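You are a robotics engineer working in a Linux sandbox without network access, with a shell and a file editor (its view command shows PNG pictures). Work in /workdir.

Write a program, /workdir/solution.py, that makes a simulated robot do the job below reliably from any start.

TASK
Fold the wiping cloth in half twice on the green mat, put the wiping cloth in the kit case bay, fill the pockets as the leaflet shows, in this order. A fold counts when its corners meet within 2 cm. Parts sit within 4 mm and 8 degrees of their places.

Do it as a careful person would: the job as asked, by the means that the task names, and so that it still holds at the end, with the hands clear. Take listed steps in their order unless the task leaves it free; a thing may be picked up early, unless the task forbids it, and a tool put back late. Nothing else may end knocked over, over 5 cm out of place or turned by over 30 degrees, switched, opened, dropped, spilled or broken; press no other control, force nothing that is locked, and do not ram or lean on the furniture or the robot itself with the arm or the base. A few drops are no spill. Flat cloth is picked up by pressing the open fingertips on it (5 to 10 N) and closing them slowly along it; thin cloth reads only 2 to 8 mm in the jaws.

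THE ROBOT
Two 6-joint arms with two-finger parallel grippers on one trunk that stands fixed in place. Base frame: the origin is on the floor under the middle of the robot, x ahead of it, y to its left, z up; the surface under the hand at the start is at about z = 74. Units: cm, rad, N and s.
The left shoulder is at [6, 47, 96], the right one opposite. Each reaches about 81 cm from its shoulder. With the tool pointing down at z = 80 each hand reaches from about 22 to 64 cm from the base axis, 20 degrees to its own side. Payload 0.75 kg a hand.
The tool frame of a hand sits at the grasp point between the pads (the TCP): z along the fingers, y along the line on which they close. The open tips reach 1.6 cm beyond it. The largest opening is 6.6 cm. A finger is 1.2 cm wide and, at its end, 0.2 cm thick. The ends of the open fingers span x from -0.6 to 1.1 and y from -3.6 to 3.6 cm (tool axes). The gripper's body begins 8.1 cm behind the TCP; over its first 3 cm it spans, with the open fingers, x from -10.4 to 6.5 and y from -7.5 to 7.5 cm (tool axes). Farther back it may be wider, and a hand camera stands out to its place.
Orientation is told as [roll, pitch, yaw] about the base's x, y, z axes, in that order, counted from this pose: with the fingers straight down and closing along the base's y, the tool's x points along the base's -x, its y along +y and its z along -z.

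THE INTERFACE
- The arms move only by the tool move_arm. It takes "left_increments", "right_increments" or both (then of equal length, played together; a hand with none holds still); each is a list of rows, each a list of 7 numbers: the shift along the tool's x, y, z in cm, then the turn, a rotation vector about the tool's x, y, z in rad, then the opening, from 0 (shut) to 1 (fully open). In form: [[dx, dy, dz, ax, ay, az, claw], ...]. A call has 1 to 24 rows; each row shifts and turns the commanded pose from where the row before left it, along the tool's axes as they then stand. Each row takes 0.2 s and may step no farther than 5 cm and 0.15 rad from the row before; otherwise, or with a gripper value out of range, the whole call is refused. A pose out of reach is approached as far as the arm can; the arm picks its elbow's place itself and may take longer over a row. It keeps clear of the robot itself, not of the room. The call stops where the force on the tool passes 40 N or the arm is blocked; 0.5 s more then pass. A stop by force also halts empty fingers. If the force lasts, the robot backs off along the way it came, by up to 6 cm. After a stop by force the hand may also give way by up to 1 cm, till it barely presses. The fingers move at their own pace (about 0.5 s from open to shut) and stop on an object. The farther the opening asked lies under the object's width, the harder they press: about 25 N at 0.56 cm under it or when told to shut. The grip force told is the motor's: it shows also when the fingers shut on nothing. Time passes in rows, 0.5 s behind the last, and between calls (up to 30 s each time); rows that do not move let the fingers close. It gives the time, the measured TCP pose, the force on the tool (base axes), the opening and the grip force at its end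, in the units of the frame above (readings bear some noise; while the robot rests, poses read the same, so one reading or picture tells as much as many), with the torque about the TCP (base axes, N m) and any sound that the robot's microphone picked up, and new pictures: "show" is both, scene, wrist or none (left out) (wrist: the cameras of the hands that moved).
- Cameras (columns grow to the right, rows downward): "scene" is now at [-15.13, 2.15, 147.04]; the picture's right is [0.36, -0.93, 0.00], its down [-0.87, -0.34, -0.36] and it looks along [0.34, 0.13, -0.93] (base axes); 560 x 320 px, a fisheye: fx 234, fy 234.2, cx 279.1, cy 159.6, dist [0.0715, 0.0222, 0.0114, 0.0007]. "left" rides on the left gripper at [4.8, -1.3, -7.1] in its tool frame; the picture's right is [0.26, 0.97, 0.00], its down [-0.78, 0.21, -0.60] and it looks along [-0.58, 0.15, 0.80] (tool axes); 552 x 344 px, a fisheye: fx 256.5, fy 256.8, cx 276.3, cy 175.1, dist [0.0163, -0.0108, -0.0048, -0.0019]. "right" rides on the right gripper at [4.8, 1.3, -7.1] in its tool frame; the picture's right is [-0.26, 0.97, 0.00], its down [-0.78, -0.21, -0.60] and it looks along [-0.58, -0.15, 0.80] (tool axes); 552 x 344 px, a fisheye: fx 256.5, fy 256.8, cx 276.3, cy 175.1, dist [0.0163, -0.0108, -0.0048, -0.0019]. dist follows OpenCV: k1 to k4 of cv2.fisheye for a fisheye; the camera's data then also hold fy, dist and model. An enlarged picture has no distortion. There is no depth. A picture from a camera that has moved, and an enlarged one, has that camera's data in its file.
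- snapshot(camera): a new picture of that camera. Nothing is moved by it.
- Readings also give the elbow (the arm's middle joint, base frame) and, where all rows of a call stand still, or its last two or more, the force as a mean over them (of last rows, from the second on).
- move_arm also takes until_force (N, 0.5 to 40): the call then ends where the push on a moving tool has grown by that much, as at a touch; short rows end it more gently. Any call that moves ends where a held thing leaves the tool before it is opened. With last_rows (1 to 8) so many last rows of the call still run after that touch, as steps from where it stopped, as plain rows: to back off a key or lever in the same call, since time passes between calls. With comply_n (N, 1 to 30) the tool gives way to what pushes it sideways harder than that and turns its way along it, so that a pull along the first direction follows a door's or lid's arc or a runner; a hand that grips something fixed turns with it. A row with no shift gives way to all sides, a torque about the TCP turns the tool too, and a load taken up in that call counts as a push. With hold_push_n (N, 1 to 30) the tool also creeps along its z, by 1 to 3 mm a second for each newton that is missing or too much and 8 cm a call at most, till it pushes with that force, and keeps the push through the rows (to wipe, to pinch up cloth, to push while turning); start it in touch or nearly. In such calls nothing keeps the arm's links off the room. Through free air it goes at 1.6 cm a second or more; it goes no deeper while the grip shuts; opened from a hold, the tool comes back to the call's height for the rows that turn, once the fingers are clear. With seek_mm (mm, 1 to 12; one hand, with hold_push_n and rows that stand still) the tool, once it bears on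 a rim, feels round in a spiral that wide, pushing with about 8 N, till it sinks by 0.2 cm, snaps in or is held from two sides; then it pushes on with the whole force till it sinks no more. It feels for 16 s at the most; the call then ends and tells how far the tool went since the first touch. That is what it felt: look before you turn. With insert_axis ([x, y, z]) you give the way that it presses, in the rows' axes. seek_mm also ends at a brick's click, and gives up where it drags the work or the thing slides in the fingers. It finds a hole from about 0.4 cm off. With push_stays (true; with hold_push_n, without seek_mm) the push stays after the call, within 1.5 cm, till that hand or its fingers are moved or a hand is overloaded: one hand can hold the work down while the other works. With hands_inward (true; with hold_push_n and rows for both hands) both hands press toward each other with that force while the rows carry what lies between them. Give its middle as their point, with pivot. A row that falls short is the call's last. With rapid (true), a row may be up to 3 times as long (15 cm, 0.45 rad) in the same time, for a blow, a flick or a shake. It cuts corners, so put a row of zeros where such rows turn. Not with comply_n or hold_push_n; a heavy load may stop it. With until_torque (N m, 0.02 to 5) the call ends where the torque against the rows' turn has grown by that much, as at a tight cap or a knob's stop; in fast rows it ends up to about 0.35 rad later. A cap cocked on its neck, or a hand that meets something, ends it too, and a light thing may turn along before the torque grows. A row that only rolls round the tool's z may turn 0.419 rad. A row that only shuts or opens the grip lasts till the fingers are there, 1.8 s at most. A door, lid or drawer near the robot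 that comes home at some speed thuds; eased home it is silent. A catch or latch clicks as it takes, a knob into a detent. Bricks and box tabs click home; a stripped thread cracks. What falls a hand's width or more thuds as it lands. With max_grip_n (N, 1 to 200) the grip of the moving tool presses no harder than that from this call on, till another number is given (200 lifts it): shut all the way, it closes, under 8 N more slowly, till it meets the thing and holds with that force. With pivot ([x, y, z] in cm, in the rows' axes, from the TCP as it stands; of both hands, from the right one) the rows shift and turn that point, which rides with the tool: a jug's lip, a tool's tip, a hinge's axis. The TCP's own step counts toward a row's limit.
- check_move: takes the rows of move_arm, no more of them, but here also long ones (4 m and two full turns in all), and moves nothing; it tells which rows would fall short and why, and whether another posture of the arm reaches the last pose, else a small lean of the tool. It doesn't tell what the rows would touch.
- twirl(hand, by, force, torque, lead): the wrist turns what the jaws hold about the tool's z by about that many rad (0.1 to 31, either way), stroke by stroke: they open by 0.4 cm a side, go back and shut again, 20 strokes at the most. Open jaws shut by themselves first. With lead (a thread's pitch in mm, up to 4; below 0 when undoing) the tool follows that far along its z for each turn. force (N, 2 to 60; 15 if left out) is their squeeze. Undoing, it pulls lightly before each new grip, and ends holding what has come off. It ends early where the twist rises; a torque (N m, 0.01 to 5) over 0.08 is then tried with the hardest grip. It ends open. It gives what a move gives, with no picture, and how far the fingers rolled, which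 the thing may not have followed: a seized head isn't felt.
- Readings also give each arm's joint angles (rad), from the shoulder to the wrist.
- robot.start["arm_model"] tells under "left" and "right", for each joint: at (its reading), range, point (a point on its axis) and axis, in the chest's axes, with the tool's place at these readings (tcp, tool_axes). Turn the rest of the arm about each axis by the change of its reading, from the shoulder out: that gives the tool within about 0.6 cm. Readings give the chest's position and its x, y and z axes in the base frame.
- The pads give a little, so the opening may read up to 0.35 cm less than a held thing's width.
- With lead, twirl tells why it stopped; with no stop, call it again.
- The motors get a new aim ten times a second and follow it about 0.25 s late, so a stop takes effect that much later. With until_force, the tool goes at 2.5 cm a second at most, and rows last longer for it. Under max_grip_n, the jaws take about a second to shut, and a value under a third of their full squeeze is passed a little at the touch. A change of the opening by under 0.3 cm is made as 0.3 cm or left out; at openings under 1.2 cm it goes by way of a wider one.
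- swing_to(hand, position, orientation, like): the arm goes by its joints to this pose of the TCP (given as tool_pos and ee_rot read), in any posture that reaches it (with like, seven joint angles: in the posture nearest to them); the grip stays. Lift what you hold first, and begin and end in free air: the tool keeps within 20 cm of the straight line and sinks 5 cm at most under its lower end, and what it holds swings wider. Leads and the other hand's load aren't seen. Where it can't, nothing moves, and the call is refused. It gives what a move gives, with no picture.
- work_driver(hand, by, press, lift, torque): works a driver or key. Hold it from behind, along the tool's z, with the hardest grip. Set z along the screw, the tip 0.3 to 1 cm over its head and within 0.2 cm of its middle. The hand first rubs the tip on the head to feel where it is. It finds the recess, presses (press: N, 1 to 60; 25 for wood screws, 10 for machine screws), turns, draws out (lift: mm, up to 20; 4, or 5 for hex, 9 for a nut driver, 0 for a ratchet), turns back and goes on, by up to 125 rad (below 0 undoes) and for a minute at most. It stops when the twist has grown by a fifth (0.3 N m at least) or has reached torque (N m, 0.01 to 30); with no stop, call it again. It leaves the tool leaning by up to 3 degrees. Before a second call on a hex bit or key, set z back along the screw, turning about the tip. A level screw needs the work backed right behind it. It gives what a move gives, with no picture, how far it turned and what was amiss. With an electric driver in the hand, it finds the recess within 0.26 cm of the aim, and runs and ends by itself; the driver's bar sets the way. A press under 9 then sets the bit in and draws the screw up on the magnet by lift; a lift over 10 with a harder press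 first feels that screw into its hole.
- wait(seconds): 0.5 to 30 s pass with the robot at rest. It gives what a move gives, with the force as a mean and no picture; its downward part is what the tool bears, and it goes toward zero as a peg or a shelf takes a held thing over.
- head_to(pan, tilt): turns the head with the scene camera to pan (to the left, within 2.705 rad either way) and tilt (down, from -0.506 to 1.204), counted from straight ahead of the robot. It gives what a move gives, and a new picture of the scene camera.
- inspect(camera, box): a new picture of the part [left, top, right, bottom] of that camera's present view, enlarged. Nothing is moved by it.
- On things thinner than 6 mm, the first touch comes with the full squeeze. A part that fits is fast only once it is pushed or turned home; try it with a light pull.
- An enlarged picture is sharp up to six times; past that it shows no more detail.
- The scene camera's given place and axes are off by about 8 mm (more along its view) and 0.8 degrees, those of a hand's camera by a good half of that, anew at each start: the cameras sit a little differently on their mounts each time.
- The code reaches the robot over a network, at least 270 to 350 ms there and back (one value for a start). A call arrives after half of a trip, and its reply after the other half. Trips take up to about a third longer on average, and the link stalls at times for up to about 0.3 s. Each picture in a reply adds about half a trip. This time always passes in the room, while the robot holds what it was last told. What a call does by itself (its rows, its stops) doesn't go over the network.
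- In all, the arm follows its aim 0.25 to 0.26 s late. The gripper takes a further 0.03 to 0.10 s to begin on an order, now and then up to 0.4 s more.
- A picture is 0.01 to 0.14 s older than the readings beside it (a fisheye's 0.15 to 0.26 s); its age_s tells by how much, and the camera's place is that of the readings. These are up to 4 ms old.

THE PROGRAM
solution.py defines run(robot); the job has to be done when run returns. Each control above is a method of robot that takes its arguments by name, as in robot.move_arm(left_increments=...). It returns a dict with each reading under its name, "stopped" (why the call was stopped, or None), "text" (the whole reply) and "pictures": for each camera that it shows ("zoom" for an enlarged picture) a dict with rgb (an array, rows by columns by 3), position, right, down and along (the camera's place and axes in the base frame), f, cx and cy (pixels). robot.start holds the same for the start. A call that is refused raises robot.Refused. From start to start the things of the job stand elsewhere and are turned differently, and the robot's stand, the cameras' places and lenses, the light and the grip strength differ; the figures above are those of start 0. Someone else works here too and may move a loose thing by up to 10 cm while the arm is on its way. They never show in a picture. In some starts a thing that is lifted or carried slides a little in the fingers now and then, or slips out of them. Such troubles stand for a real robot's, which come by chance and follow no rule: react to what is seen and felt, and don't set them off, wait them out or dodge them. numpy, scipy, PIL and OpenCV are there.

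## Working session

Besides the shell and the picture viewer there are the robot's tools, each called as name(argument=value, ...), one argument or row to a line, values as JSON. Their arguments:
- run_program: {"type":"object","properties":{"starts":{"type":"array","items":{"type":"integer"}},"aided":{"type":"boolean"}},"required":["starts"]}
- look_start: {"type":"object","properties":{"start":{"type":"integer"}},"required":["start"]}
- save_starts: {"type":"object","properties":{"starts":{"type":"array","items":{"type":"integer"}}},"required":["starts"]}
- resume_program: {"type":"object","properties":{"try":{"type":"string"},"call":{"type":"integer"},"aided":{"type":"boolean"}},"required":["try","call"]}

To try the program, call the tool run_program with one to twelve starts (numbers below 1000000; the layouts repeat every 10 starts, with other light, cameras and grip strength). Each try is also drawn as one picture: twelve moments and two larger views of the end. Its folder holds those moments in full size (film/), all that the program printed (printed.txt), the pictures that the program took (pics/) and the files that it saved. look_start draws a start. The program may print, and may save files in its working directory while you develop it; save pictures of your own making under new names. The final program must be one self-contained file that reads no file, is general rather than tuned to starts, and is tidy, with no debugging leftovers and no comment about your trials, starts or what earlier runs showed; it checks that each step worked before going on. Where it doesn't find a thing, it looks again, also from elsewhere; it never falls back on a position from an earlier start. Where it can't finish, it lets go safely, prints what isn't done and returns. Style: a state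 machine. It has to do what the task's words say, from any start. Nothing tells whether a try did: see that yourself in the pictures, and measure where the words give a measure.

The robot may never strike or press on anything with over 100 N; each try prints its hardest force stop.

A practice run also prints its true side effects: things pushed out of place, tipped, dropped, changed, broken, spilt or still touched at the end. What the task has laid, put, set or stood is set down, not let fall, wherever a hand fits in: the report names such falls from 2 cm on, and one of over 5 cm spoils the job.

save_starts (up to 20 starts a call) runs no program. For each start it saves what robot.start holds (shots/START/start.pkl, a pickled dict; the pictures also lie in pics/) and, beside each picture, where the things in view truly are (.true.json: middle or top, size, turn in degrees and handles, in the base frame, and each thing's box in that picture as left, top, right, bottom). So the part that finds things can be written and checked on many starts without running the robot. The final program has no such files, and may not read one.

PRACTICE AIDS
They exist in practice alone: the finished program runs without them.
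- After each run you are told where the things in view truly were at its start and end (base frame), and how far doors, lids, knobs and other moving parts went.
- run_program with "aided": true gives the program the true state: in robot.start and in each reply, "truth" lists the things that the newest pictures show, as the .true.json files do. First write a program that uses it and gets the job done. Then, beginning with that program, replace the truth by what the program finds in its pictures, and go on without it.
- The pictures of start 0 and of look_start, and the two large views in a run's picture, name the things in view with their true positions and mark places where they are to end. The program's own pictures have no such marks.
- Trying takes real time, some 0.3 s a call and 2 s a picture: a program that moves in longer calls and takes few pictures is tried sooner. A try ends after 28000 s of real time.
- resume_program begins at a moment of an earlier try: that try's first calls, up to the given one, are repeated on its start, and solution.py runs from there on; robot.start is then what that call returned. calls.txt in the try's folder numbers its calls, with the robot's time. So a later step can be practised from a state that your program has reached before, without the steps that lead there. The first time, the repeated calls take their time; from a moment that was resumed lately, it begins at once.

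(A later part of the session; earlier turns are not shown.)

```bash
cd /workdir && ls && cat src/40_cloth.py
```

```text
__pycache__
dev
pics
runs
shots
solution.py
src
start0
view


# ---------------------------------------------------------------- seeing the cloth

class Cloth:
    """The cloth's outline as the scene camera shows it."""

    STEP = 0.15

    def __init__(self, rig, centre, span=50.0, height=0.2):
        self.view = rig.zoom(rectangle(at(centre, TABLE), 0, span, span))
        grid = level_grid(at(centre, TABLE + height), 0, span, span, self.STEP)
        mask = sample(yellow_mask(self.view).astype(np.float32), self.view.project(grid)) > 0.5
        self.points = grid[largest(ndimage.binary_opening(mask, iterations=2))] * [1, 1, 0]
        self.area = len(self.points) * self.STEP ** 2
        if self.area < 30:
            raise Trouble("the cloth is not in view")
        middle, sides, angle = cv2.minAreaRect(self.points[:, :2].astype(np.float32))
        self.centre = at(middle, 0)
        self.length, self.width = max(sides), min(sides)
        self.yaw = np.radians(angle) + (np.pi / 2 if sides[1] > sides[0] else 0)

    def axis(self, direction):
        """The direction along the cloth's sides that is nearest to this one."""
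        return toward(heading(direction) + wrap(self.yaw - heading(direction), np.pi / 2))

    def corner(self, direction):
        return self.points[np.argmax(self.points @ direction)]

    def edge(self, point, direction):
        """Where the line through this point leaves the cloth in this direction."""
        offsets = self.points - point
        return point + direction * (offsets[abs(offsets @ left_of(direction)) < 0.6] @ direction).max()


# ---------------------------------------------------------------- handling cloth

def park(rig, arms=None):
    rig.move({arm: [arm.upright([34, 33 * arm.side, 98], -0.9 * arm.side)] for arm in arms or rig.arms})


def withdraw(rig, arms):
    """Takes the hands up and outward, then out of the scene camera's way."""
    rig.move({arm: [arm.reaching(at(arm.tip + [1, 4 * arm.side, 0], 90), arm.pose.R)] for arm in arms})
    park(rig, arms)


def press_on(rig, goals, opening, force):
    """Lowers the fingertips onto the cloth and presses them on it."""
    for height, step in ((6, 3.0), (2.2, 2.0), (1.2, 0.5), (0.4, 0.4)):
        rig.move({arm: [raised(goal, height)] for arm, goal in goals.items()}, step, still=1, opening=opening)
    rig.grip(goals, [opening] * 8, hold_push_n=force)


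def closing_gaps(opening, last=0.0):
    return [*np.linspace(opening, 1.3, int((opening - 1.3) / 0.45) + 1), last, last, last]


def pinch(rig, plans, force):
    """Presses the open fingers on the cloth and closes them along it, by each arm's (pose, opening) steps."""
    opening = next(iter(plans.values()))[0][1]
    press_on(rig, {arm: plan[0][0] for arm, plan in plans.items()}, opening, force)
    for _ in range(4):
        if rig.follow(plans, hold_push_n=force):
            break
        plans = {arm: plan[min(sum(gap > arm.gap for _, gap in plan[1:]), len(plan) - 3):]
                 for arm, plan in plans.items()}


def edge_pinch_plan(edge, inward, R, opening, thickness, most, margin=0.9, last=0.0):
    """Steps in which one finger stays on the cloth while the other sweeps its edge in along the mat."""
    pinned = at(edge, TABLE) + inward * (opening - margin)
    plan = []
    for gap in closing_gaps(opening, last):
        angle = min(np.arcsin(min(thickness / max(gap, 1.3), 1)), most)
        height = (max(gap, 0.5) / 2 + 0.2) * np.sin(angle) + 0.5 * abs(R[2, 0])
        plan.append((tipped(pinned - inward * gap / 2 * np.cos(angle) + UP * height, tilt(inward, angle) @ R), gap))
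    return plan


def across(arm, tips, closing, least=0.0, facing=1):
    """The tool's turn with a level closing line, leaned inward about that line as far as the reach needs."""
    inward = left_of(closing) * -np.sign(left_of(closing)[1]) * arm.side
    R = rz(heading(inward * facing)) @ TOOL_DOWN
    return tilt(inward, arm.lean_for([tip + UP * height for tip in tips for height in (0, 5)], R, inward, least)) @ R


def let_go(rig, shifts, openings):
    """Opens the fingers step by step, each hand shifting by half of its opening along its direction."""
    rig.play({arm: [(direction * step / 2, STILL, opening) for step, opening in zip(np.diff([0, *openings]), openings)]
              for arm, direction in shifts.items()})


def slide(rig, holds, centre, goal, angle, thickness, stretch=0.04):
    """Slides the cloth under a shut fingertip of each hand, turning it about its centre."""
    steps = np.linspace(0, 1, int(max(abs(angle) * 12, norm((goal - centre)[:2])) / 1.2) + 3)
    plans = {}
    for arm, hold in holds.items():
        tips = [at(centre + (goal - centre) * t * t + rz(angle * t) @ (hold - centre) * (1 + stretch * min(1, 4 * t)),
                   TABLE + thickness) for t in steps]
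        R, out = rz(-1.2 * arm.side) @ TOOL_DOWN, toward(arm.bearing(tips[-1]))
        R = tilt(out, arm.lean_for(tips, R, out)) @ R
        plans[arm] = [(tipped(tip, R), 0.0) for tip in tips + tips[-1:]]
    press_on(rig, {arm: plan[0][0] for arm, plan in plans.items()}, 0.0, 4)
    rig.follow(plans, hold_push_n=4)
    rig.move({arm: [raised(arm.pose, 10)] for arm in holds}, step=2)
    withdraw(rig, holds)


def fold_by_hanging(rig, cloth, goal):
    """Lifts the cloth by the middle of its sides, so that its halves hang together, and lays it down so."""
    ahead = cloth.axis(AHEAD)
    corners = np.array([cloth.corner(ahead * a + left_of(ahead) * b) for a, b in ((1, 1), (1, -1), (-1, -1), (-1, 1))])
    centre, diagonals = corners.mean(0), unit(corners[:2] - corners[2:])
    ahead, half = unit(diagonals.sum(0)), norm(corners - corners.mean(0)).mean() / np.sqrt(2)
    offsets = {arm: left_of(ahead) * arm.side * (half - OPT['inset1']) for arm in rig.arms}
    turns = {arm: across(arm, [at(centre + offsets[arm], TABLE)], ahead) for arm in rig.arms}
    pinch(rig, {arm: [(tipped(at(centre + offsets[arm], TABLE + 0.15), turns[arm]), gap) for gap in closing_gaps(OPT['op1'])]
                for arm in rig.arms}, 6)

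    def go(*stations, **options):
        rig.move({arm: [arm.reaching(at(point + rz(-heading(ahead) * turned) @ offsets[arm] * 0.99, TABLE + height),
                                     tilt(AHEAD, lean) @ rz(-heading(ahead) * turned) @ turns[arm])
                        for point, height, turned, lean in stations] for arm in rig.arms}, **options)

    go((centre, 7, 0, 0), step=1.5, still=1)
    state(rig, 'LIFT')
    if min(arm.gap for arm in rig.arms) < 0.1:
        return False
    drop = half - 1.7
    end = goal - AHEAD * (half / 2 - 1.85)
    begin = end + AHEAD * (drop + 3)
    go((centre, drop + 4, 0, 0), step=2)
    go(*[(centre + (begin - centre) * t, drop + 4, t, 0) for t in (0.25, 0.5, 0.75, 1)], step=2, still=3)
    go((begin, drop + 0.9, 1, 0), (end + AHEAD * (drop - 2), drop - 2.4, 1, 0.08), (end + AHEAD * drop / 2, drop / 2, 1, 0.28),
       (end + AHEAD * 2, 2.6, 1, 0.4), (end, 1.1, 1, 0.4), step=1.2, still=1)
    let_go(rig, {arm: -AHEAD for arm in rig.arms}, (1.5, 2.6, 2.6))
    go((end - AHEAD * 3.2, 2.6, 1, 0.4), (end - AHEAD * 4.2, 10, 1, 0.4), step=1.2)
    withdraw(rig, rig.arms)
    return True


def fold_over(rig, cloth, nearest):
    """Takes the far end of the strip, whose open side is on the right, and lays it on the near end."""
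    ahead = cloth.axis(AHEAD)
    left = left_of(ahead)
    far, spine = cloth.corner(ahead - left), cloth.corner(ahead + left)
    insets = {rig.right: OPT['inset'], rig.left: (spine - far) @ left - OPT['spine']}
    edges = {arm: cloth.edge(far + left * inset, ahead) for arm, inset in insets.items()}
    turns = {arm: across(arm, [at(edge - ahead * 0.5, TABLE)], ahead, OPT['side'], OPT['facing']) for arm, edge in edges.items()}
    rig.move({arm: [arm.upright([36, 30 * arm.side, 98], 0.3 * arm.side * -OPT['facing'])] for arm in edges})
    rig.move({arm: [arm.reaching(at(edge - ahead * 6 + left * arm.side * 4, 88), turns[arm])] for arm, edge in edges.items()}, opening=OPT['op2'])
    pinch(rig, {arm: edge_pinch_plan(edge, -ahead, turns[arm], OPT['op2'], OPT['thick2'], 0.08, last=OPT['last']) for arm, edge in edges.items()}, OPT['force2'])
    holds = {arm: at(arm.tip + left * arm.side * 0.2, 0) for arm in edges}
    note('depth', [round((edges[a] - holds[a]) @ ahead, 1) for a in edges])
    rig.move({arm: [raised(arm.pose, 5)] for arm in edges}, step=1.5, still=1)
    state(rig, 'LIFT', edges); look(rig, 'lift2', far + left * 8, 24)
    if min(arm.gap for arm in edges) < 0.1:
        return False
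    # the holds as (along, across) from the far open corner, and where they are to end, from the near one
    ends = {arm: (OPT['hem'], (hold - far) @ left) for arm, hold in holds.items()}
    near, radius = at([nearest, far[1] - ahead[1] * 16], 0), 16.1 - OPT['hem']

    def go(near, ahead, *stations, **options):
        left = left_of(ahead)
        rig.move({arm: [arm.reaching(at(near + ahead * (along + back) + left * aside, TABLE + height),
                                     tilt(ahead, lean) @ across(arm, [at(near + ahead * along + left * aside, TABLE)], ahead, OPT['side'], OPT['facing']))
                        for back, height, lean in stations] for arm, (along, aside) in ends.items()}, **options)

    lead = OPT['lead']
    go(near, AHEAD, (radius + 6, 9, 0), (radius + 3, radius - 0.3, 0), step=1.5, still=1)
    look(rig, 'top2', near + AHEAD * 10 + LEFT * 8, 32)
    go(near, AHEAD, (radius - 1, radius - 1, lead * 0.3), (radius - 4, radius - 3, lead * 0.5), step=1.5, still=1)
    seen = Cloth(rig, near + AHEAD * 6 + LEFT * 8, 30); tell(rig, 'up2')
    corner, other = seen.corner(-AHEAD - LEFT), seen.corner(-AHEAD + LEFT)
    ahead = -left_of(unit(other - corner)); ahead = rz(OPT['bias']) @ ahead
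    note('shift', corner - near, 'yaw', round(heading(ahead), 2))
    near = corner + left_of(ahead) * OPT['dy']
    go(near, ahead, (4, 6.2, lead * 0.8), (1.2, 3.7, lead), step=1.5, still=1)
    go(near, ahead, (0.3, 2.6, lead), step=0.7, still=1)
    go(near, ahead, (0, 1.7, lead), step=0.5, still=1)
    look(rig, 'laid2', near + AHEAD * 8 + LEFT * 8, 28); note('tip', rig.right.tip - near)
    let_go(rig, {arm: ahead * OPT['back'] for arm in holds}, (1.5, 2.4, 2.4))
    go(near, ahead, (-1.5, 5, lead), (-2.2, 11.5, lead * 0.7), step=1.2)
    withdraw(rig, holds)
    return True


def smooth(rig, cloth):
    """Strokes the upper half flat: one fingertip toward the open corner, then the other along the hem."""
    ahead = cloth.axis(AHEAD)
    left = left_of(ahead)
    corner = cloth.edge(cloth.centre, -ahead) + cloth.edge(cloth.centre, -left) - cloth.centre
    turns = {arm: tilt(toward(-0.95 * arm.side), 0.75) @ rz(-0.95 * arm.side) @ TOOL_DOWN for arm in rig.arms}

    def spot(arm, along, aside):
        return tipped(at(corner + ahead * along + left * aside, TABLE + 0.8), turns[arm])

    def stroke(arm, begin, end):
        count = int(norm(np.subtract(end, begin)) / 0.7) + 2
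        return [(spot(arm, *point), 0.0) for point in [*np.linspace(begin, end, count), end]]

    force = OPT['iron']
    pin, begin, end = OPT['strokes']
    rig.move({rig.left: [raised(spot(rig.left, pin[0], pin[1] + 4), 12)], rig.right: [raised(spot(rig.right, begin[0], begin[1] - 4), 12)]}, opening=0)
    press_on(rig, {rig.left: spot(rig.left, *pin), rig.right: spot(rig.right, *begin)}, 0.0, force)
    look(rig, 'iron0', cloth.centre, 28)
    rig.follow({rig.left: stroke(rig.left, pin, pin), rig.right: stroke(rig.right, begin, end)}, hold_push_n=force)
    look(rig, 'iron1', cloth.centre, 28)
    rig.move({rig.left: [raised(rig.left.pose, 8)]}, step=2)
    press_on(rig, {rig.left: spot(rig.left, 2.2, 7)}, 0.0, force)
    rig.follow({rig.left: stroke(rig.left, (2.2, 7), (2.2, 16.5))}, hold_push_n=force)
    look(rig, 'iron2', cloth.centre, 28)
    rig.move({arm: [raised(arm.pose, 9)] for arm in rig.arms}, step=2)
    withdraw(rig, rig.arms)


def twist(rig, centre, goal, angle):
    """Turns and shifts the folded cloth under the right hand's open fingertips."""
    arm = rig.right
    steps = np.linspace(0, 1, int(max(abs(angle) / 0.1, norm((goal - centre)[:2]))) + 3)
    plan = []
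    for t in [*steps, 1]:
        tip = at(centre + (goal - centre) * t, TABLE + 0.7)
        R = rz(arm.bearing(goal) + angle * (t - 0.6)) @ TOOL_DOWN
        out = unit(at(R[:, 0], 0)) * np.sign(R[:, 0] @ (tip - arm.shoulder))
        plan.append((tipped(tip, tilt(out, arm.lean_for([tip], R, out)) @ R), FULL_GAP))
    press_on(rig, {arm: plan[0][0]}, FULL_GAP, 5)
    rig.follow({arm: plan}, hold_push_n=5)
    rig.move({arm: [raised(arm.pose, 10)]}, step=2)
    withdraw(rig, [arm])


def draw_into_bay(rig, cloth, bay, entry, half):
    """Takes the folded cloth by its spine and draws it over the case's rim, so that it never hangs."""
    arm = rig.right
    out = cloth.axis(entry)
    edge = cloth.edge(cloth.centre, out)
    op = OPT['op3']
    R = rz(heading(left_of(out))) @ TOOL_DOWN
    rig.move({arm: [arm.reaching(at(edge, 88), R)]}, opening=op)
    Q = tilt(left_of(out), arm.lean_for([at(edge - out * 4, TABLE)], R, left_of(out))) @ R
    pinch(rig, {arm: edge_pinch_plan(edge, -out, Q, op, OPT['thick3'], 0.15, last=OPT['last3'])}, 7)
    hold = at(arm.tip, 0)
    depth = (edge - hold) @ out
    note('depth', depth)
    line = at(bay, 0)
    rim, end = line - entry * half, line + entry * (min(half - 1.4, 9.0) - depth)
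    angle = wrap(heading(entry) - heading(out))

    def pose(point, height, turned=1, lead=OPT['lead3']):
        return arm.reaching(at(point, TABLE + height), rz(angle * turned) @ tilt(out, -lead) @ R)

    high = OPT['high3']
    rig.move({arm: [pose(hold + out * 1.5, 5, 0, 0.3)]}, step=1, still=1)
    state(rig, 'LIFT', [arm]); look(rig, 'lift3', hold - out * 4, 30)
    lead = min(OPT['lead3'], 0.35)
    rig.move({arm: [pose(rim - entry * 4, high)]}, step=1.2, still=1)
    rig.settle({arm: pose(rim - entry * 4, high)}, 0.5)
    rig.move({arm: [pose(rim + entry * 2, high), pose(rim + entry * 7, high - 1)]}, step=1.2, still=1); look(rig, 'half3', rim, 36)
    rig.move({arm: [pose(end - entry * 3, 4.3, 1, lead), pose(end, 3.0, 1, lead)]}, step=1.2, still=1); look(rig, 'in3', bay, 36)
    rig.move({arm: [pose(end, 1.6, 1, lead)]}, step=1, still=1)
    let_go(rig, {arm: entry}, (1.8, 2.8, 2.8))
    rig.move({arm: [pose(end + entry * 1.8, 6, 1, lead), pose(end + entry * 1.8, 14, 1, lead)]}, step=1.2)
    rig.move({arm: [arm.upright([25, -55, 102], 0)]})
```

```bash
cd /workdir && cat dev/base.py dev/f1.py dev/spy.py dev/build.sh && cat /tmp/k.py
```

```text
OPT=dict(mode='scoop',face=-LEFT,deep3=1.,lead3=.3,nearest=32,force2=7,inset1=1.9,hem=4.6,bias=0.,back=0.,op1=4.3,inset=1.8,spine=1.8,single=0,side=.55,facing=1,op2=4.2,last=0.,short=.5,dy=-.5,lead=.1,inset3=8,op3=6.6,thick3=1.1,last3=0.)
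def survey(rig):
    rig.move({a:[a.upright([30,45*a.side,106],0)] for a in rig.arms})
    rig.aim_head(0,0.8)
    sc=rig.zoom(rectangle(np.array([46,4,74.]),0,56,62)); mat=find_mat(sc); V=[]
    for dx,dy,z,yaw,lean in ((-14,16,100,0,0),(-16,16,89,0,0),(-6,16,92,.7,.55),(0,17,92,2.6,0),(0,26,97,2.0,0),(-14,17,89,1.5,0)):
        rig.move({a:[a.upright(at(mat,z)+[dx,dy*a.side,0],-yaw*a.side,lean)] for a in rig.arms},still=3)
        V+=[(a,rig.snapshot(a)) for a in rig.arms]
    mat,ag=calibrate_arms(rig,mat,V); ag2=calibrate_scene(rig,mat,sc)
    note('mat',mat*[1,1,57.3],ag,ag2,'rise',rig.left.rise,'dq',*[np.degrees(a.error[6:]) for a in rig.arms])
    pickle.dump((mat,rig.scene_error,[(a.error,a.rise) for a in rig.arms]),open('cal.pkl','wb'))
    return mat
def spread(C):
    D=norm(C[:,None]-C[None]); E=norm((C[:,None]-C[None])[...,:2])
    return 'pairs %s diag %s xy %.1f'%(np.array([D[0,3],D[1,2],D[0,1],D[2,3]]).round(1),np.array([D[0,2],D[1,3]]).round(1),E.max())
def tell(rig,tag):
    t=TRUTH['wiping cloth']; C=np.array(t['own_corners'])
    note('##',len(rig.robot.log),tag,t['own_corners'],t['lies_open'],t['top_z'],spread(C)); return C
def look(rig,tag,c,w=40):
    rig.zoom(rectangle(at(c,75),0,w,w)); return tell(rig,tag)
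def rel(C,yaw=0): return ((C-at(C[1:3].mean(0),74))@rz(yaw)).round(1).tolist()
def true_bay():
    B=np.array(TRUTH['kit case bay']['top']); k=(B-TRUTH['kit case']['centre'])*[1,1,0]; ax=unit(left_of(k))
    to=min([ax,-ax,unit(k),-unit(k)],key=lambda x:abs(wrap(heading(x)+1.571))); return B,to,12.2 if abs(to@ax)>.5 else 9.7
def first(rig,mat,Y):
    park(rig); c=Cloth(rig,mat,54); tell(rig,'start'); note('seen',c.centre,c.length,c.width,c.area)
    goal=np.array([42.,Y,0])
    if not fold_by_hanging(rig,c,goal): return
    c=Cloth(rig,goal,44); C=tell(rig,'fold1'); note('MISS1',(C[3]-C[0])[:2].round(1),(C[2]-C[1])[:2].round(1))
    y=c.axis(LEFT); goal=np.array([38.7,.3,0])
    slide(rig,{a:c.centre+y*a.side*11 for a in rig.arms},c.centre,goal,-heading(y)-.17,.3)
    c=Cloth(rig,goal,44); C=tell(rig,'turned'); note('MISS1',(C[3]-C[0])[:2].round(1),(C[2]-C[1])[:2].round(1),'seen',c.corner(AHEAD-LEFT)[:2],c.corner(-AHEAD-LEFT)[:2],heading(c.axis(AHEAD)).round(2))
    return c
def second(rig,c,mat):
    p=c.centre-AHEAD*3
    if not fold_over(rig,c,OPT['nearest']): return
    c=Cloth(rig,p,32,.4); C=tell(rig,'fold2'); note('MISS2',rel(C),spread(C)); return c
def third(rig,c):
    B,to,half=true_bay(); goal=at(B-to*(half+15),0); goal[0]=min(goal[0],47)
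    twist(rig,c.centre,goal,wrap(heading(to)-heading(c.axis(OPT['face']))))
    c=Cloth(rig,goal,32,.4); C=tell(rig,'twisted'); note('MISST',rel(C,heading(-to)),spread(C),wrap(heading(to)-heading(c.axis(to))).round(2))
    draw_into_bay(rig,c,B,to,half); C=look(rig,'bay',B,36); note('MISS3',rel(C,heading(-to)),spread(C),TRUTH['wiping cloth']['lies_open'],'case',(true_bay()[0]-B).round(1))
def main(robot):
    rig=Rig(robot); mat=survey(rig); v=NO//10%100%12; Y=[7,2,2,3,3,2,3,4.5,2,2][NO%10]
    op=[4.4,5.2][v%2]; F=dict(op2=op,hem=op-.6,thick2=[.08,.2][v//2%2],force2=[7,12,12][v//4])
    I=dict(iron=[2,4][v//2%2^v%2],strokes=[((12,10),(6.5,5.3),(2.2,1.6)),((13,6),(7,2.5),(2.2,1.6))][v//4%2])
    T=[dict(op3=4.5,thick3=.5),dict(op3=3.7,thick3=.4),dict(op3=4.5,thick3=.25)][v%3]
    var=dict(F,**I,**T); OPT.update(var,face=AHEAD,high3=6.8,lead3=.65,nearest=33.5,op1=4.8); note('VAR',var)
    c=first(rig,mat,Y); c=c and second(rig,c,mat)
    if c:
        smooth(rig,c); c=Cloth(rig,c.centre,32,.4); C=tell(rig,'ironed'); note('MISSP',rel(C,heading(c.axis(AHEAD))),spread(C))
        third(rig,c)


import os, pickle, time, traceback
np.set_printoptions(precision=2, suppress=True, linewidth=220)
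_out = []
def note(*a):
    if not _out: _out.append(open('log.txt', 'w', buffering=1))
    print(*a, file=_out[0])
TRUTH = {}
NO = int(os.getcwd().split('start')[-1].split('_')[0]) if 'start' in os.getcwd() else 0
class Spy:
    def __init__(s, robot):
        s._r = robot; s.start = robot.start; s.Refused = robot.Refused; s.log = []; s._upd(robot.start); s.t0 = time.time()
        pickle.dump(robot.start, open('start.pkl', 'wb'))
    def _upd(s, r):
        for t in r.get('truth') or []: TRUTH[t['name']] = t
    def __getattr__(s, name):
        def f(**kw):
            t = time.time(); r = getattr(s._r, name)(**kw); s._upd(r)
            s.log.append(dict(n=len(s.log) + 1, name=name, kw=kw, wall=time.time() - t, r={k: v for k, v in r.items() if k != 'pictures'},
                              pics={c: {a: b for a, b in p.items() if a != 'rgb'} for c, p in (r.get('pictures') or {}).items()}))
            if r.get('stopped') or 'out of reach' in r['text']:
                note('   !!', len(s.log), name, r.get('stopped'), [l for l in r['text'].split('\n') if 'out of reach' in l])
            return r
        return f
    def save(s): pickle.dump(s.log, open('log.pkl', 'wb'))
def state(rig, tag, arms=None):
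    for a in arms or rig.arms:
        P = a.pose
        note(len(rig.robot.log), tag, a.name[0], P.p, 'tilt', np.degrees(P.R[:2, 2]).round(1), 'F', a.force, 'Tx %.2f' % (P.R.T @ a.torque)[0], 'gap', a.gap, a.squeeze)
def run(robot):
    spy = Spy(robot)
    try: main(spy)
    except Exception: note(traceback.format_exc()); print(traceback.format_exc()[-600:])
    finally: spy.save(); note('wall', time.time() - spy.t0)
#!/bin/bash
cd /workdir; cat src/[1-8]*.py dev/spy.py "$@" > solution.py; python3 -m py_compile solution.py && echo built
exec(open('/workdir/dev/dry.py').read())
import json,glob,traceback
def fake(centre,l,w,yaw=0):
    c=Cloth0.__new__(Cloth0); c.points=level_grid(at(centre,0),yaw,l,w,.2).reshape(-1,3); c.centre=at(centre,0); c.length,c.width,c.yaw,c.area=l,w,yaw,l*w; return c
Cloth0=Cloth; O=dict(OPT)
for no in range(10):
    T={t['name']:t for t in (lambda j:j if isinstance(j,list) else j['things'])(json.load(open(glob.glob('/workdir/shots/%d/pics/*scene*.true.json'%no)[0])))}
    if 'kit case bay' not in T: print('no bay',no); continue
    rig,bad=dry(no,None); G['TRUTH'].update(T); G['Rig']=lambda r:rig; G['note']=lambda *a:None; rig.zoom=lambda *a:None
    mat=np.array(T['green mat']['top']); G['survey']=lambda r:mat; C=np.array(T['wiping cloth']['own_corners'])
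    for G["NO"] in [no+10*v for v in map(int,sys.argv[1:])]:
        n=[0]; rig.robot.log.clear(); G['OPT'].update(O)
        def cl(rig,c,*a):
            n[0]+=1; k=n[0]
            if k==1: return fake(C.mean(0),32.3,32.3,heading(C[2]-C[1]))
            if k==2: return fake(c,16,32.3)
            if k==3: cl.c=c; return fake(c,32.3,16)
            if k==4: return fake([37,0],16,16)
            if k==5: return fake(c,16,16)
            return fake(c,16,16,heading(G['true_bay']()[1]))
        G['Cloth']=cl
        try: G['main'](None)
        except Exception: print(no,G['NO']," ".join(traceback.format_exc().split()[-40:])[-190:])
        seen=set()
        for b in bad:
            if (b[0],b[1]//4) not in seen: print(G['NO'],b); seen.add((b[0],b[1]//4))
        bad.clear()
```

```bash
cd /workdir && cat src/10_geom.py src/20_arm.py
```

```text
import copy
from collections import namedtuple

import cv2
import numpy as np
from scipy import ndimage
from scipy.optimize import least_squares
from scipy.spatial.transform import Rotation

# Lengths are in cm and angles in rad. The work frame is the base frame with the table top at TABLE.
TABLE = 74.0
MAT_SIDE = 44.0
AHEAD, LEFT, UP = np.eye(3)
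STILL = np.zeros(3)
TOOL_DOWN = np.diag([-1.0, 1.0, -1.0])
FULL_GAP = 6.6
TIP = 1.6


class Trouble(Exception):
    """A step cannot be done."""


# ---------------------------------------------------------------- geometry

Pose = namedtuple("Pose", "p R")


def turn(vector):
    return Rotation.from_rotvec(vector).as_matrix()


def turn_of(matrix):
    return Rotation.from_matrix(matrix).as_rotvec()


def ry(angle):
    c, s = np.cos(angle), np.sin(angle)
    return np.array([[c, 0, s], [0, 1, 0], [-s, 0, c]])


def rz(angle):
    c, s = np.cos(angle), np.sin(angle)
    return np.array([[c, -s, 0], [s, c, 0], [0, 0, 1]])


def norm(vector):
    return np.linalg.norm(vector, axis=-1)


def unit(vector):
    return np.asarray(vector, float) / (norm(vector)[..., None] + 1e-12)


def at(point, z):
    """The point at another height."""
    return np.array([point[0], point[1], z], float)


def heading(vector):
    return np.arctan2(vector[1], vector[0])


def toward(angle):
    return np.array([np.cos(angle), np.sin(angle), 0.0])


def left_of(direction):
    return np.cross(UP, direction)


def tilt(direction, angle):
    """The turn that swings a downward tool's fingertips toward this level direction."""
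    return turn(np.cross(direction, UP) * angle)


def tipped(tip, R):
    """The pose that has its fingertips at this point."""
    return Pose(tip - R[:, 2] * TIP, R)


def raised(pose, height):
    return Pose(pose.p + UP * height, pose.R)


def wrap(angle, period=2 * np.pi):
    return (angle + period / 2) % period - period / 2


class View:
    """A picture with its camera, fisheye or pinhole."""

    def __init__(self, picture):
        self.rgb = np.asarray(picture["rgb"], np.float32)
        u, _, v = np.linalg.svd(np.array([picture["right"], picture["down"], picture["along"]], float).T)
        self.told = self.pose = Pose(np.array(picture["position"], float), u @ v)
        self.focal = np.array([picture["f"], picture.get("fy", picture["f"])], float)
        self.centre = np.array([picture["cx"], picture["cy"]], float)
        self.dist = picture.get("dist")

    def placed(self, pose):
        other = copy.copy(self)
        other.pose = pose
        return other

    def stretch(self, angle):
        square, k = angle * angle, self.dist
        return 1 + square * (k[0] + square * (k[1] + square * (k[2] + square * k[3])))

    def project(self, points):
        d = (np.asarray(points, float) - self.pose.p) @ self.pose.R
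        if self.dist is None:
            return self.centre + self.focal * d[..., :2] / np.maximum(d[..., 2:], 1e-3)
        radius = np.hypot(d[..., 0], d[..., 1]) + 1e-12
        angle = np.minimum(np.arctan2(radius, d[..., 2]), 1.45)
        return self.centre + self.focal * d[..., :2] * (angle * self.stretch(angle) / radius)[..., None]

    def ray(self, pixels):
        m = (np.asarray(pixels, float) - self.centre) / self.focal
        if self.dist is None:
            d = np.concatenate([m, np.ones_like(m[..., :1])], -1)
        else:
            angle = bent = norm(m) + 1e-12
            for _ in range(12):
                angle = bent / self.stretch(np.minimum(angle, 1.45))
            d = np.concatenate([m * (np.sin(angle) / bent)[..., None], np.cos(angle)[..., None]], -1)
        return unit(d) @ self.pose.R.T

    def hit(self, pixels, z):
        """Where the rays of these pixels meet the level z."""
        d = self.ray(pixels)
        return self.pose.p + d * (z - self.pose.p[2]) / np.minimum(d[..., 2:], -1e-3)


def sample(image, pixels, outside=0.0):
    return ndimage.map_coordinates(image, [pixels[..., 1], pixels[..., 0]], order=1, cval=outside)


# ---------------------------------------------------------------- arms

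class Arm:
    """Kinematics of one arm, and the error between its readings and its true pose."""

    UPPER, FORE, HAND = np.array([6.0, 0.0, 30.0]), 30.0, 19.97
    # Spread of the error: camera shift and turn on its mount, then the six joints' offsets.
    SPREAD = np.array([0.5] * 3 + [0.008] * 3 + [0.02] * 3 + [0.04] * 3)

    def __init__(self, name, start):
        self.name = name
        self.side = 1 if name == "left" else -1
        self.shoulder = np.array([6.0, 47.0 * self.side, 96.0])
        self.error = np.zeros(12)
        self.rise = 0.0
        self.update(start)
        self.aim = self.read.R
        self.opening = FULL_GAP if self.gap > FULL_GAP - 0.3 else self.gap
        self.whole = View(start["pictures"][name])
        camera = self.whole.told
        self.mount = Pose(self.read.R.T @ (camera.p - self.read.p), self.read.R.T @ camera.R)

    def update(self, reply):
        value = lambda key: np.array(reply[f"{self.name}_{key}"], float)
        self.read = Pose(value("tool_pos"), Rotation.from_euler("xyz", value("ee_rot")).as_matrix() @ TOOL_DOWN)
        self.gap, self.squeeze = float(value("finger_gap")), float(value("grip_force"))
        self.force, self.torque = value("force"), value("torque")
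        self.angles = value("joint angles")

    def forward(self, q):
        upper = rz(q[0]) @ ry(q[1])
        fore = upper @ ry(q[2])
        tool = fore @ rz(q[3]) @ ry(q[4]) @ rz(q[5])
        return Pose(self.shoulder + upper @ self.UPPER + fore[:, 2] * self.FORE + tool[:, 2] * self.HAND, tool)

    def inverse(self, pose):
        wrist = pose.p - pose.R[:, 2] * self.HAND - self.shoulder
        upper, offset = norm(self.UPPER), np.arctan2(self.UPPER[0], self.UPPER[2])
        bend = np.arccos(np.clip((wrist @ wrist - upper ** 2 - self.FORE ** 2) / (2 * upper * self.FORE), -1, 1))
        lean = np.arctan2(norm(wrist[:2]), wrist[2]) - np.arctan2(self.FORE * np.sin(bend),
                                                                  upper + self.FORE * np.cos(bend))
        m = (rz(heading(wrist)) @ ry(lean + bend)).T @ pose.R
        return np.array([heading(wrist), lean - offset, bend + offset, np.arctan2(m[1, 2], m[0, 2]),
                         np.arccos(np.clip(m[2, 2], -1, 1)), np.arctan2(m[2, 1], -m[2, 0])])

    def true_of(self, read):
        pose = self.forward(self.inverse(read) + self.error[6:])
        return Pose(pose.p + UP * self.rise, pose.R)

    def reading_of(self, pose):
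        """The reading that the arm gives when it truly is at this pose."""
        read = pose
        for _ in range(3):
            true, model = self.true_of(read), self.forward(self.inverse(read))
            read = Pose(pose.p - true.p + model.p, pose.R @ true.R.T @ model.R)
        return read

    @property
    def pose(self):
        return self.true_of(self.read)

    def tool_in(self, view):
        """The true pose of the tool when its camera took this view."""
        R = view.told.R @ self.mount.R.T
        return self.true_of(Pose(view.told.p - R @ self.mount.p, R))

    def camera_at(self, tool):
        return Pose(tool.p + tool.R @ (self.mount.p + self.error[:3]), tool.R @ turn(self.error[3:6]) @ self.mount.R)

    def bearing(self, point):
        return heading(point - self.shoulder)

    @property
    def tip(self):
        pose = self.pose
        return pose.p + pose.R[:, 2] * TIP

    def reaches(self, pose):
        return norm(pose.p - pose.R[:, 2] * self.HAND - self.shoulder) < 59.3 and self.inverse(pose)[1] < 1.17

    def lean_for(self, tips, R, direction, least=0.0):
        """The least lean toward this direction with which the fingertips reach all these points."""
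        for lean in np.arange(least, 1.2, 0.02):
            if all(self.reaches(tipped(tip, tilt(direction, lean) @ R)) for tip in tips):
                return lean
        raise Trouble(f"the {self.name} hand cannot reach {np.round(tips[0])}")

    def reaching(self, tip, R):
        """The pose with the fingertips at this point, leaned outward from R as far as the reach needs."""
        out, closing = toward(self.bearing(tip)), unit(at(R[:, 1], 0))
        direction = unit(out - 0.5 * closing * (out @ closing))
        return tipped(tip, tilt(direction, self.lean_for([tip], R, direction)) @ R)

    def upright(self, point, yaw, least=0.0):
        """The pose at this point with the tool turned by yaw and pointing down as nearly as it can."""
        point, R = np.asarray(point, float), rz(yaw) @ TOOL_DOWN
        out = toward(self.bearing(point))
        return Pose(point, tilt(out, self.lean_for([point - UP * TIP], R, out, least)) @ R)


class Rig:
    """The robot: moves in the work frame and corrected pictures."""

    def __init__(self, robot):
        self.robot = robot
        self.left, self.right = self.arms = [Arm(name, robot.start) for name in ("left", "right")]
        self.scene_error = np.zeros(6)
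        self.scene = View(robot.start["pictures"]["scene"])
        self.stopped = None

    def call(self, name, **arguments):
        reply = getattr(self.robot, name)(**arguments)
        if "left_tool_pos" in reply:
            for arm in self.arms:
                arm.update(reply)
        return reply

    def play(self, rows, **options):
        """Runs rows that are given in the base frame as (shift, turn, opening). True if all of them ran."""
        count = max(len(each) for each in rows.values())
        for first in range(0, count, 24):
            increments, aims = {}, {}
            for arm, each in rows.items():
                each = each + [(STILL, STILL, each[-1][2])] * (count - len(each))
                R, out = arm.aim, []
                for shift, spin, opening in each[first:first + 24]:
                    out.append([float(v) for v in (*(R.T @ shift), *(R.T @ spin), opening / FULL_GAP)])
                    R = turn(spin) @ R
                increments[arm.name + "_increments"], aims[arm] = out, (R, opening)
            reply = self.call("move_arm", **increments, **options)
            short = "out of reach" in reply["text"]
            self.stopped = reply["stopped"] or ("out of reach" if short else None)
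            for arm, (R, opening) in aims.items():
                arm.aim, arm.opening = arm.read.R if self.stopped else R, opening
            if self.stopped:
                return False
        return True

    def move(self, paths, step=4.0, still=0, opening=None, **options):
        """Takes each arm through its poses, in step, starting from where it is measured to be."""
        rows = {arm: [] for arm in paths}
        last = {arm: arm.read for arm in paths}
        gaps = {arm: arm.opening if opening is None else opening for arm in paths}
        for index in range(max(len(path) for path in paths.values())):
            legs = {}
            for arm, path in paths.items():
                goal = arm.reading_of(path[min(index, len(path) - 1)])
                legs[arm], last[arm] = (goal.p - last[arm].p, turn_of(goal.R @ last[arm].R.T)), goal
            count = int(max(max(norm(shift) / step, norm(spin) / 0.14) for shift, spin in legs.values())) + 1
            for arm, (shift, spin) in legs.items():
                rows[arm] += [(shift / count, spin / count, gaps[arm])] * count
        for arm in paths:
            rows[arm] += [(STILL, STILL, gaps[arm])] * still
        return self.play(rows, **options)

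    def settle(self, goals, tolerance=0.15, tries=3):
        """Corrects the arms until they rest at their goals."""
        for _ in range(tries):
            off = {arm: [goal] for arm, goal in goals.items()
                   if norm(goal.p - arm.pose.p) > tolerance
                   or norm(turn_of(goal.R @ arm.pose.R.T)) > tolerance / 15}
            if not off or not self.move(off, still=2):
                break

    def follow(self, plans, **options):
        """Plays each arm's (pose, opening) steps as they stand, from wherever it is."""
        rows = {}
        for arm, plan in plans.items():
            reads = [arm.reading_of(pose) for pose, _ in plan]
            rows[arm] = [(b.p - a.p, turn_of(b.R @ a.R.T), opening)
                         for a, b, (_, opening) in zip(reads, reads[1:], plan[1:])]
        return self.play(rows, **options)

    def grip(self, arms, openings, **options):
        """Steps the fingers through these openings while the arms stand still."""
        return self.play({arm: [(STILL, STILL, gap) for gap in openings] for arm in arms}, **options)

    def corrected(self, view, arm=None):
        if arm:
            return view.placed(arm.camera_at(arm.tool_in(view)))
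        p, R = view.told
        return view.placed(Pose(p + R @ self.scene_error[:3], R @ turn(self.scene_error[3:])))

    def snapshot(self, arm=None):
        name = arm.name if arm else "scene"
        return self.corrected(View(self.call("snapshot", camera=name)["pictures"][name]), arm)

    def aim_head(self, pan, tilt):
        self.scene = View(self.call("head_to", pan=pan, tilt=tilt)["pictures"]["scene"])

    def zoom(self, points, arm=None):
        """An enlarged picture of these points, from the scene camera or from an arm's."""
        whole = arm.whole.placed(arm.camera_at(arm.pose)) if arm else self.corrected(self.scene)
        pixels = whole.project(points)
        size = np.array(whole.rgb.shape[1::-1]) - 1
        low = np.clip(pixels.min(0), 0, size - 40)
        high = np.clip(pixels.max(0), low + 40, size)
        reply = self.call("inspect", camera=arm.name if arm else "scene", box=[int(v) for v in (*low, *high)])
        return self.corrected(View(reply["pictures"]["zoom"]), arm)
```

```bash
cd /workdir && cat src/30_mat.py
```

```text
# ---------------------------------------------------------------- colours and edges

def shares(view):
    """Red, green and blue as shares of each pixel's brightness."""
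    return np.moveaxis(view.rgb / (view.rgb.sum(-1, keepdims=True) + 30), -1, 0)


def greenness(view):
    red, green, _ = shares(view)
    return 3 * (green - red)


def yellow_mask(view):
    red, green, blue = shares(view)
    return (green - blue > 0.17) & (red - green > -0.02) & (red - green < 0.16)


def blue_mask(view):
    red, green, blue = shares(view)
    return (blue - green > 0.08) & (blue - red > 0.15)


def largest(mask):
    labels, count = ndimage.label(mask)
    return labels == 1 + np.argmax(np.bincount(labels.ravel())[1:]) if count else mask


def pixels_of(mask):
    return np.argwhere(mask)[:, ::-1].astype(float)


def polygon_edges(corners, count):
    """Points along the sides of a level, anticlockwise polygon, with the sides' directions."""
    corners = np.asarray(corners, float)
    sides = np.roll(corners, -1, 0) - corners
    steps = (np.arange(count) + 0.5) / count
    points = corners[:, None] + sides[:, None] * steps[None, :, None]
    return points.reshape(-1, 3), np.repeat(unit(sides), count, 0)


def rectangle(centre, yaw, length, width):
    signs = np.array([[-1, -1, 0], [1, -1, 0], [1, 1, 0], [-1, 1, 0]]) / 2
    return centre + (signs * [length, width, 0]) @ rz(yaw).T


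def level_grid(centre, yaw, length, width, step):
    """A level grid of points round the centre."""
    along, across = np.meshgrid(np.arange(-length / 2, length / 2, step), np.arange(-width / 2, width / 2, step),
                                indexing="ij")
    return centre + along[..., None] * toward(yaw) + across[..., None] * toward(yaw + np.pi / 2)


def trace_edges(view, image, hidden, points, tangents, reach, least):
    """Looks across a model outline for the steepest inward rise of the image.

    Returns the edge pixels, their inward normals and which of them were found."""
    pixels = view.project(points)
    normals = unit(view.project(points + 0.05 * tangents) - pixels)[:, ::-1] * [1, -1]
    inward = view.project(points + 0.05 * np.cross(UP, tangents)) - pixels
    normals *= np.sign((inward * normals).sum(1))[:, None]
    offsets = np.arange(-reach - 2, reach + 2.1, 0.5)
    grid = pixels[:, None] + normals[:, None] * offsets[None, :, None]
    slope = 2 * ndimage.gaussian_filter1d(sample(image, grid), 2, axis=1, order=1)
    slope[ndimage.maximum_filter1d(sample(hidden.astype(np.float32), grid, 1.0), 11, axis=1) > 0] = 0
    best = np.clip(slope.argmax(1), 1, len(offsets) - 2)
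    before, peak, after = (slope[np.arange(len(points)), best + k] for k in (-1, 0, 1))
    ahead = unit(points - view.pose.p) @ view.pose.R[:, 2] > 0.3
    found = ahead & (peak > least) & (before > 0) & (after > 0) & (peak >= np.maximum(before, after))
    offset = offsets[best] + 0.25 * (before - after) / np.minimum(before - 2 * peak + after, -1e-9)
    return pixels + normals * offset[:, None], normals, found


# ---------------------------------------------------------------- the mat, and calibration on it

def mat_outline(mat):
    return polygon_edges(rectangle(at(mat, TABLE), mat[2], MAT_SIDE, MAT_SIDE), 50)


def mat_layers(view):
    """The image in which the mat's edge rises, and the mask of what may cover that edge."""
    return greenness(view), (view.rgb.max(-1) < 55) | yellow_mask(view) | blue_mask(view)


def find_mat(view):
    """The mat's middle and turn, roughly, or None."""
    green = ((greenness(view) > 0.3) & ~blue_mask(view)).astype(np.float32)
    covered = np.maximum(green, yellow_mask(view))
    best, mat = 0.8, None
    for yaw in np.radians(np.arange(-44, 45, 2)):
        points = level_grid(np.array([46.0, 0.0, TABLE]), yaw, 90, 100, 0.5)
        score = cv2.blur(sample(covered, view.project(points)), (int(2 * MAT_SIDE),) * 2)
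        if score.max() > best:
            best, mat = score.max(), np.r_[points.reshape(-1, 3)[score.argmax(), :2], yaw]
    return mat


def fit_to_mat(views, place, spread, reaches):
    """Fits unknowns so that the mat's outline falls on its edges in all the views.

    place(unknowns) gives the mat and the views' poses. Returns the unknowns and the share of edges that agree."""
    layers = [mat_layers(view) for view in views]
    unknowns = np.zeros(len(spread))
    for reach in reaches:
        mat, poses = place(unknowns)
        traces = [trace_edges(view.placed(pose), *layer, *mat_outline(mat), reach, 0.05)
                  for view, pose, layer in zip(views, poses, layers)]

        def misses(scaled):
            mat, poses = place(scaled * spread)
            points = mat_outline(mat)[0]
            return np.concatenate([((view.placed(pose).project(points[found]) - edges[found]) * normals[found]).sum(1)
                                   for view, pose, (edges, normals, found) in zip(views, poses, traces)])

        scale = max(0.7, reach / 6)
        soften = lambda miss: np.sign(miss) * scale * np.sqrt(np.log1p((miss / scale) ** 2))
        unknowns = spread * least_squares(lambda scaled: np.r_[soften(misses(scaled)), 2 * scaled],
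                                          unknowns / spread, max_nfev=12).x
    miss = misses(unknowns / spread)
    return unknowns, (abs(miss) < 1.5).sum() / (len(views) * len(mat_outline(mat)[0]))


def calibrate_arms(rig, mat, views):
    """Finds the arms' errors and the mat's true place from (arm, view) pairs of the mat."""
    def place(unknowns):
        for k, arm in enumerate(rig.arms):
            arm.error, arm.rise = unknowns[4 + 12 * k:16 + 12 * k], unknowns[3]
        return mat + unknowns[:3], [arm.camera_at(arm.tool_in(view)) for arm, view in views]

    spread = np.r_[2.0, 2.0, 0.03, 0.25, Arm.SPREAD, Arm.SPREAD]
    unknowns, agreement = fit_to_mat([view for _, view in views], place, spread, (30, 16, 8, 4, 3))
    return place(unknowns)[0], agreement


def calibrate_scene(rig, mat, view):
    """Finds the scene camera's error from one view of the mat."""
    def place(unknowns):
        rig.scene_error = unknowns
        return mat, [rig.corrected(view).pose]

    unknowns, agreement = fit_to_mat([view], place, np.array([1.5] * 3 + [0.03] * 3), (24, 10, 4, 3))
    place(unknowns)
    return agreement
```

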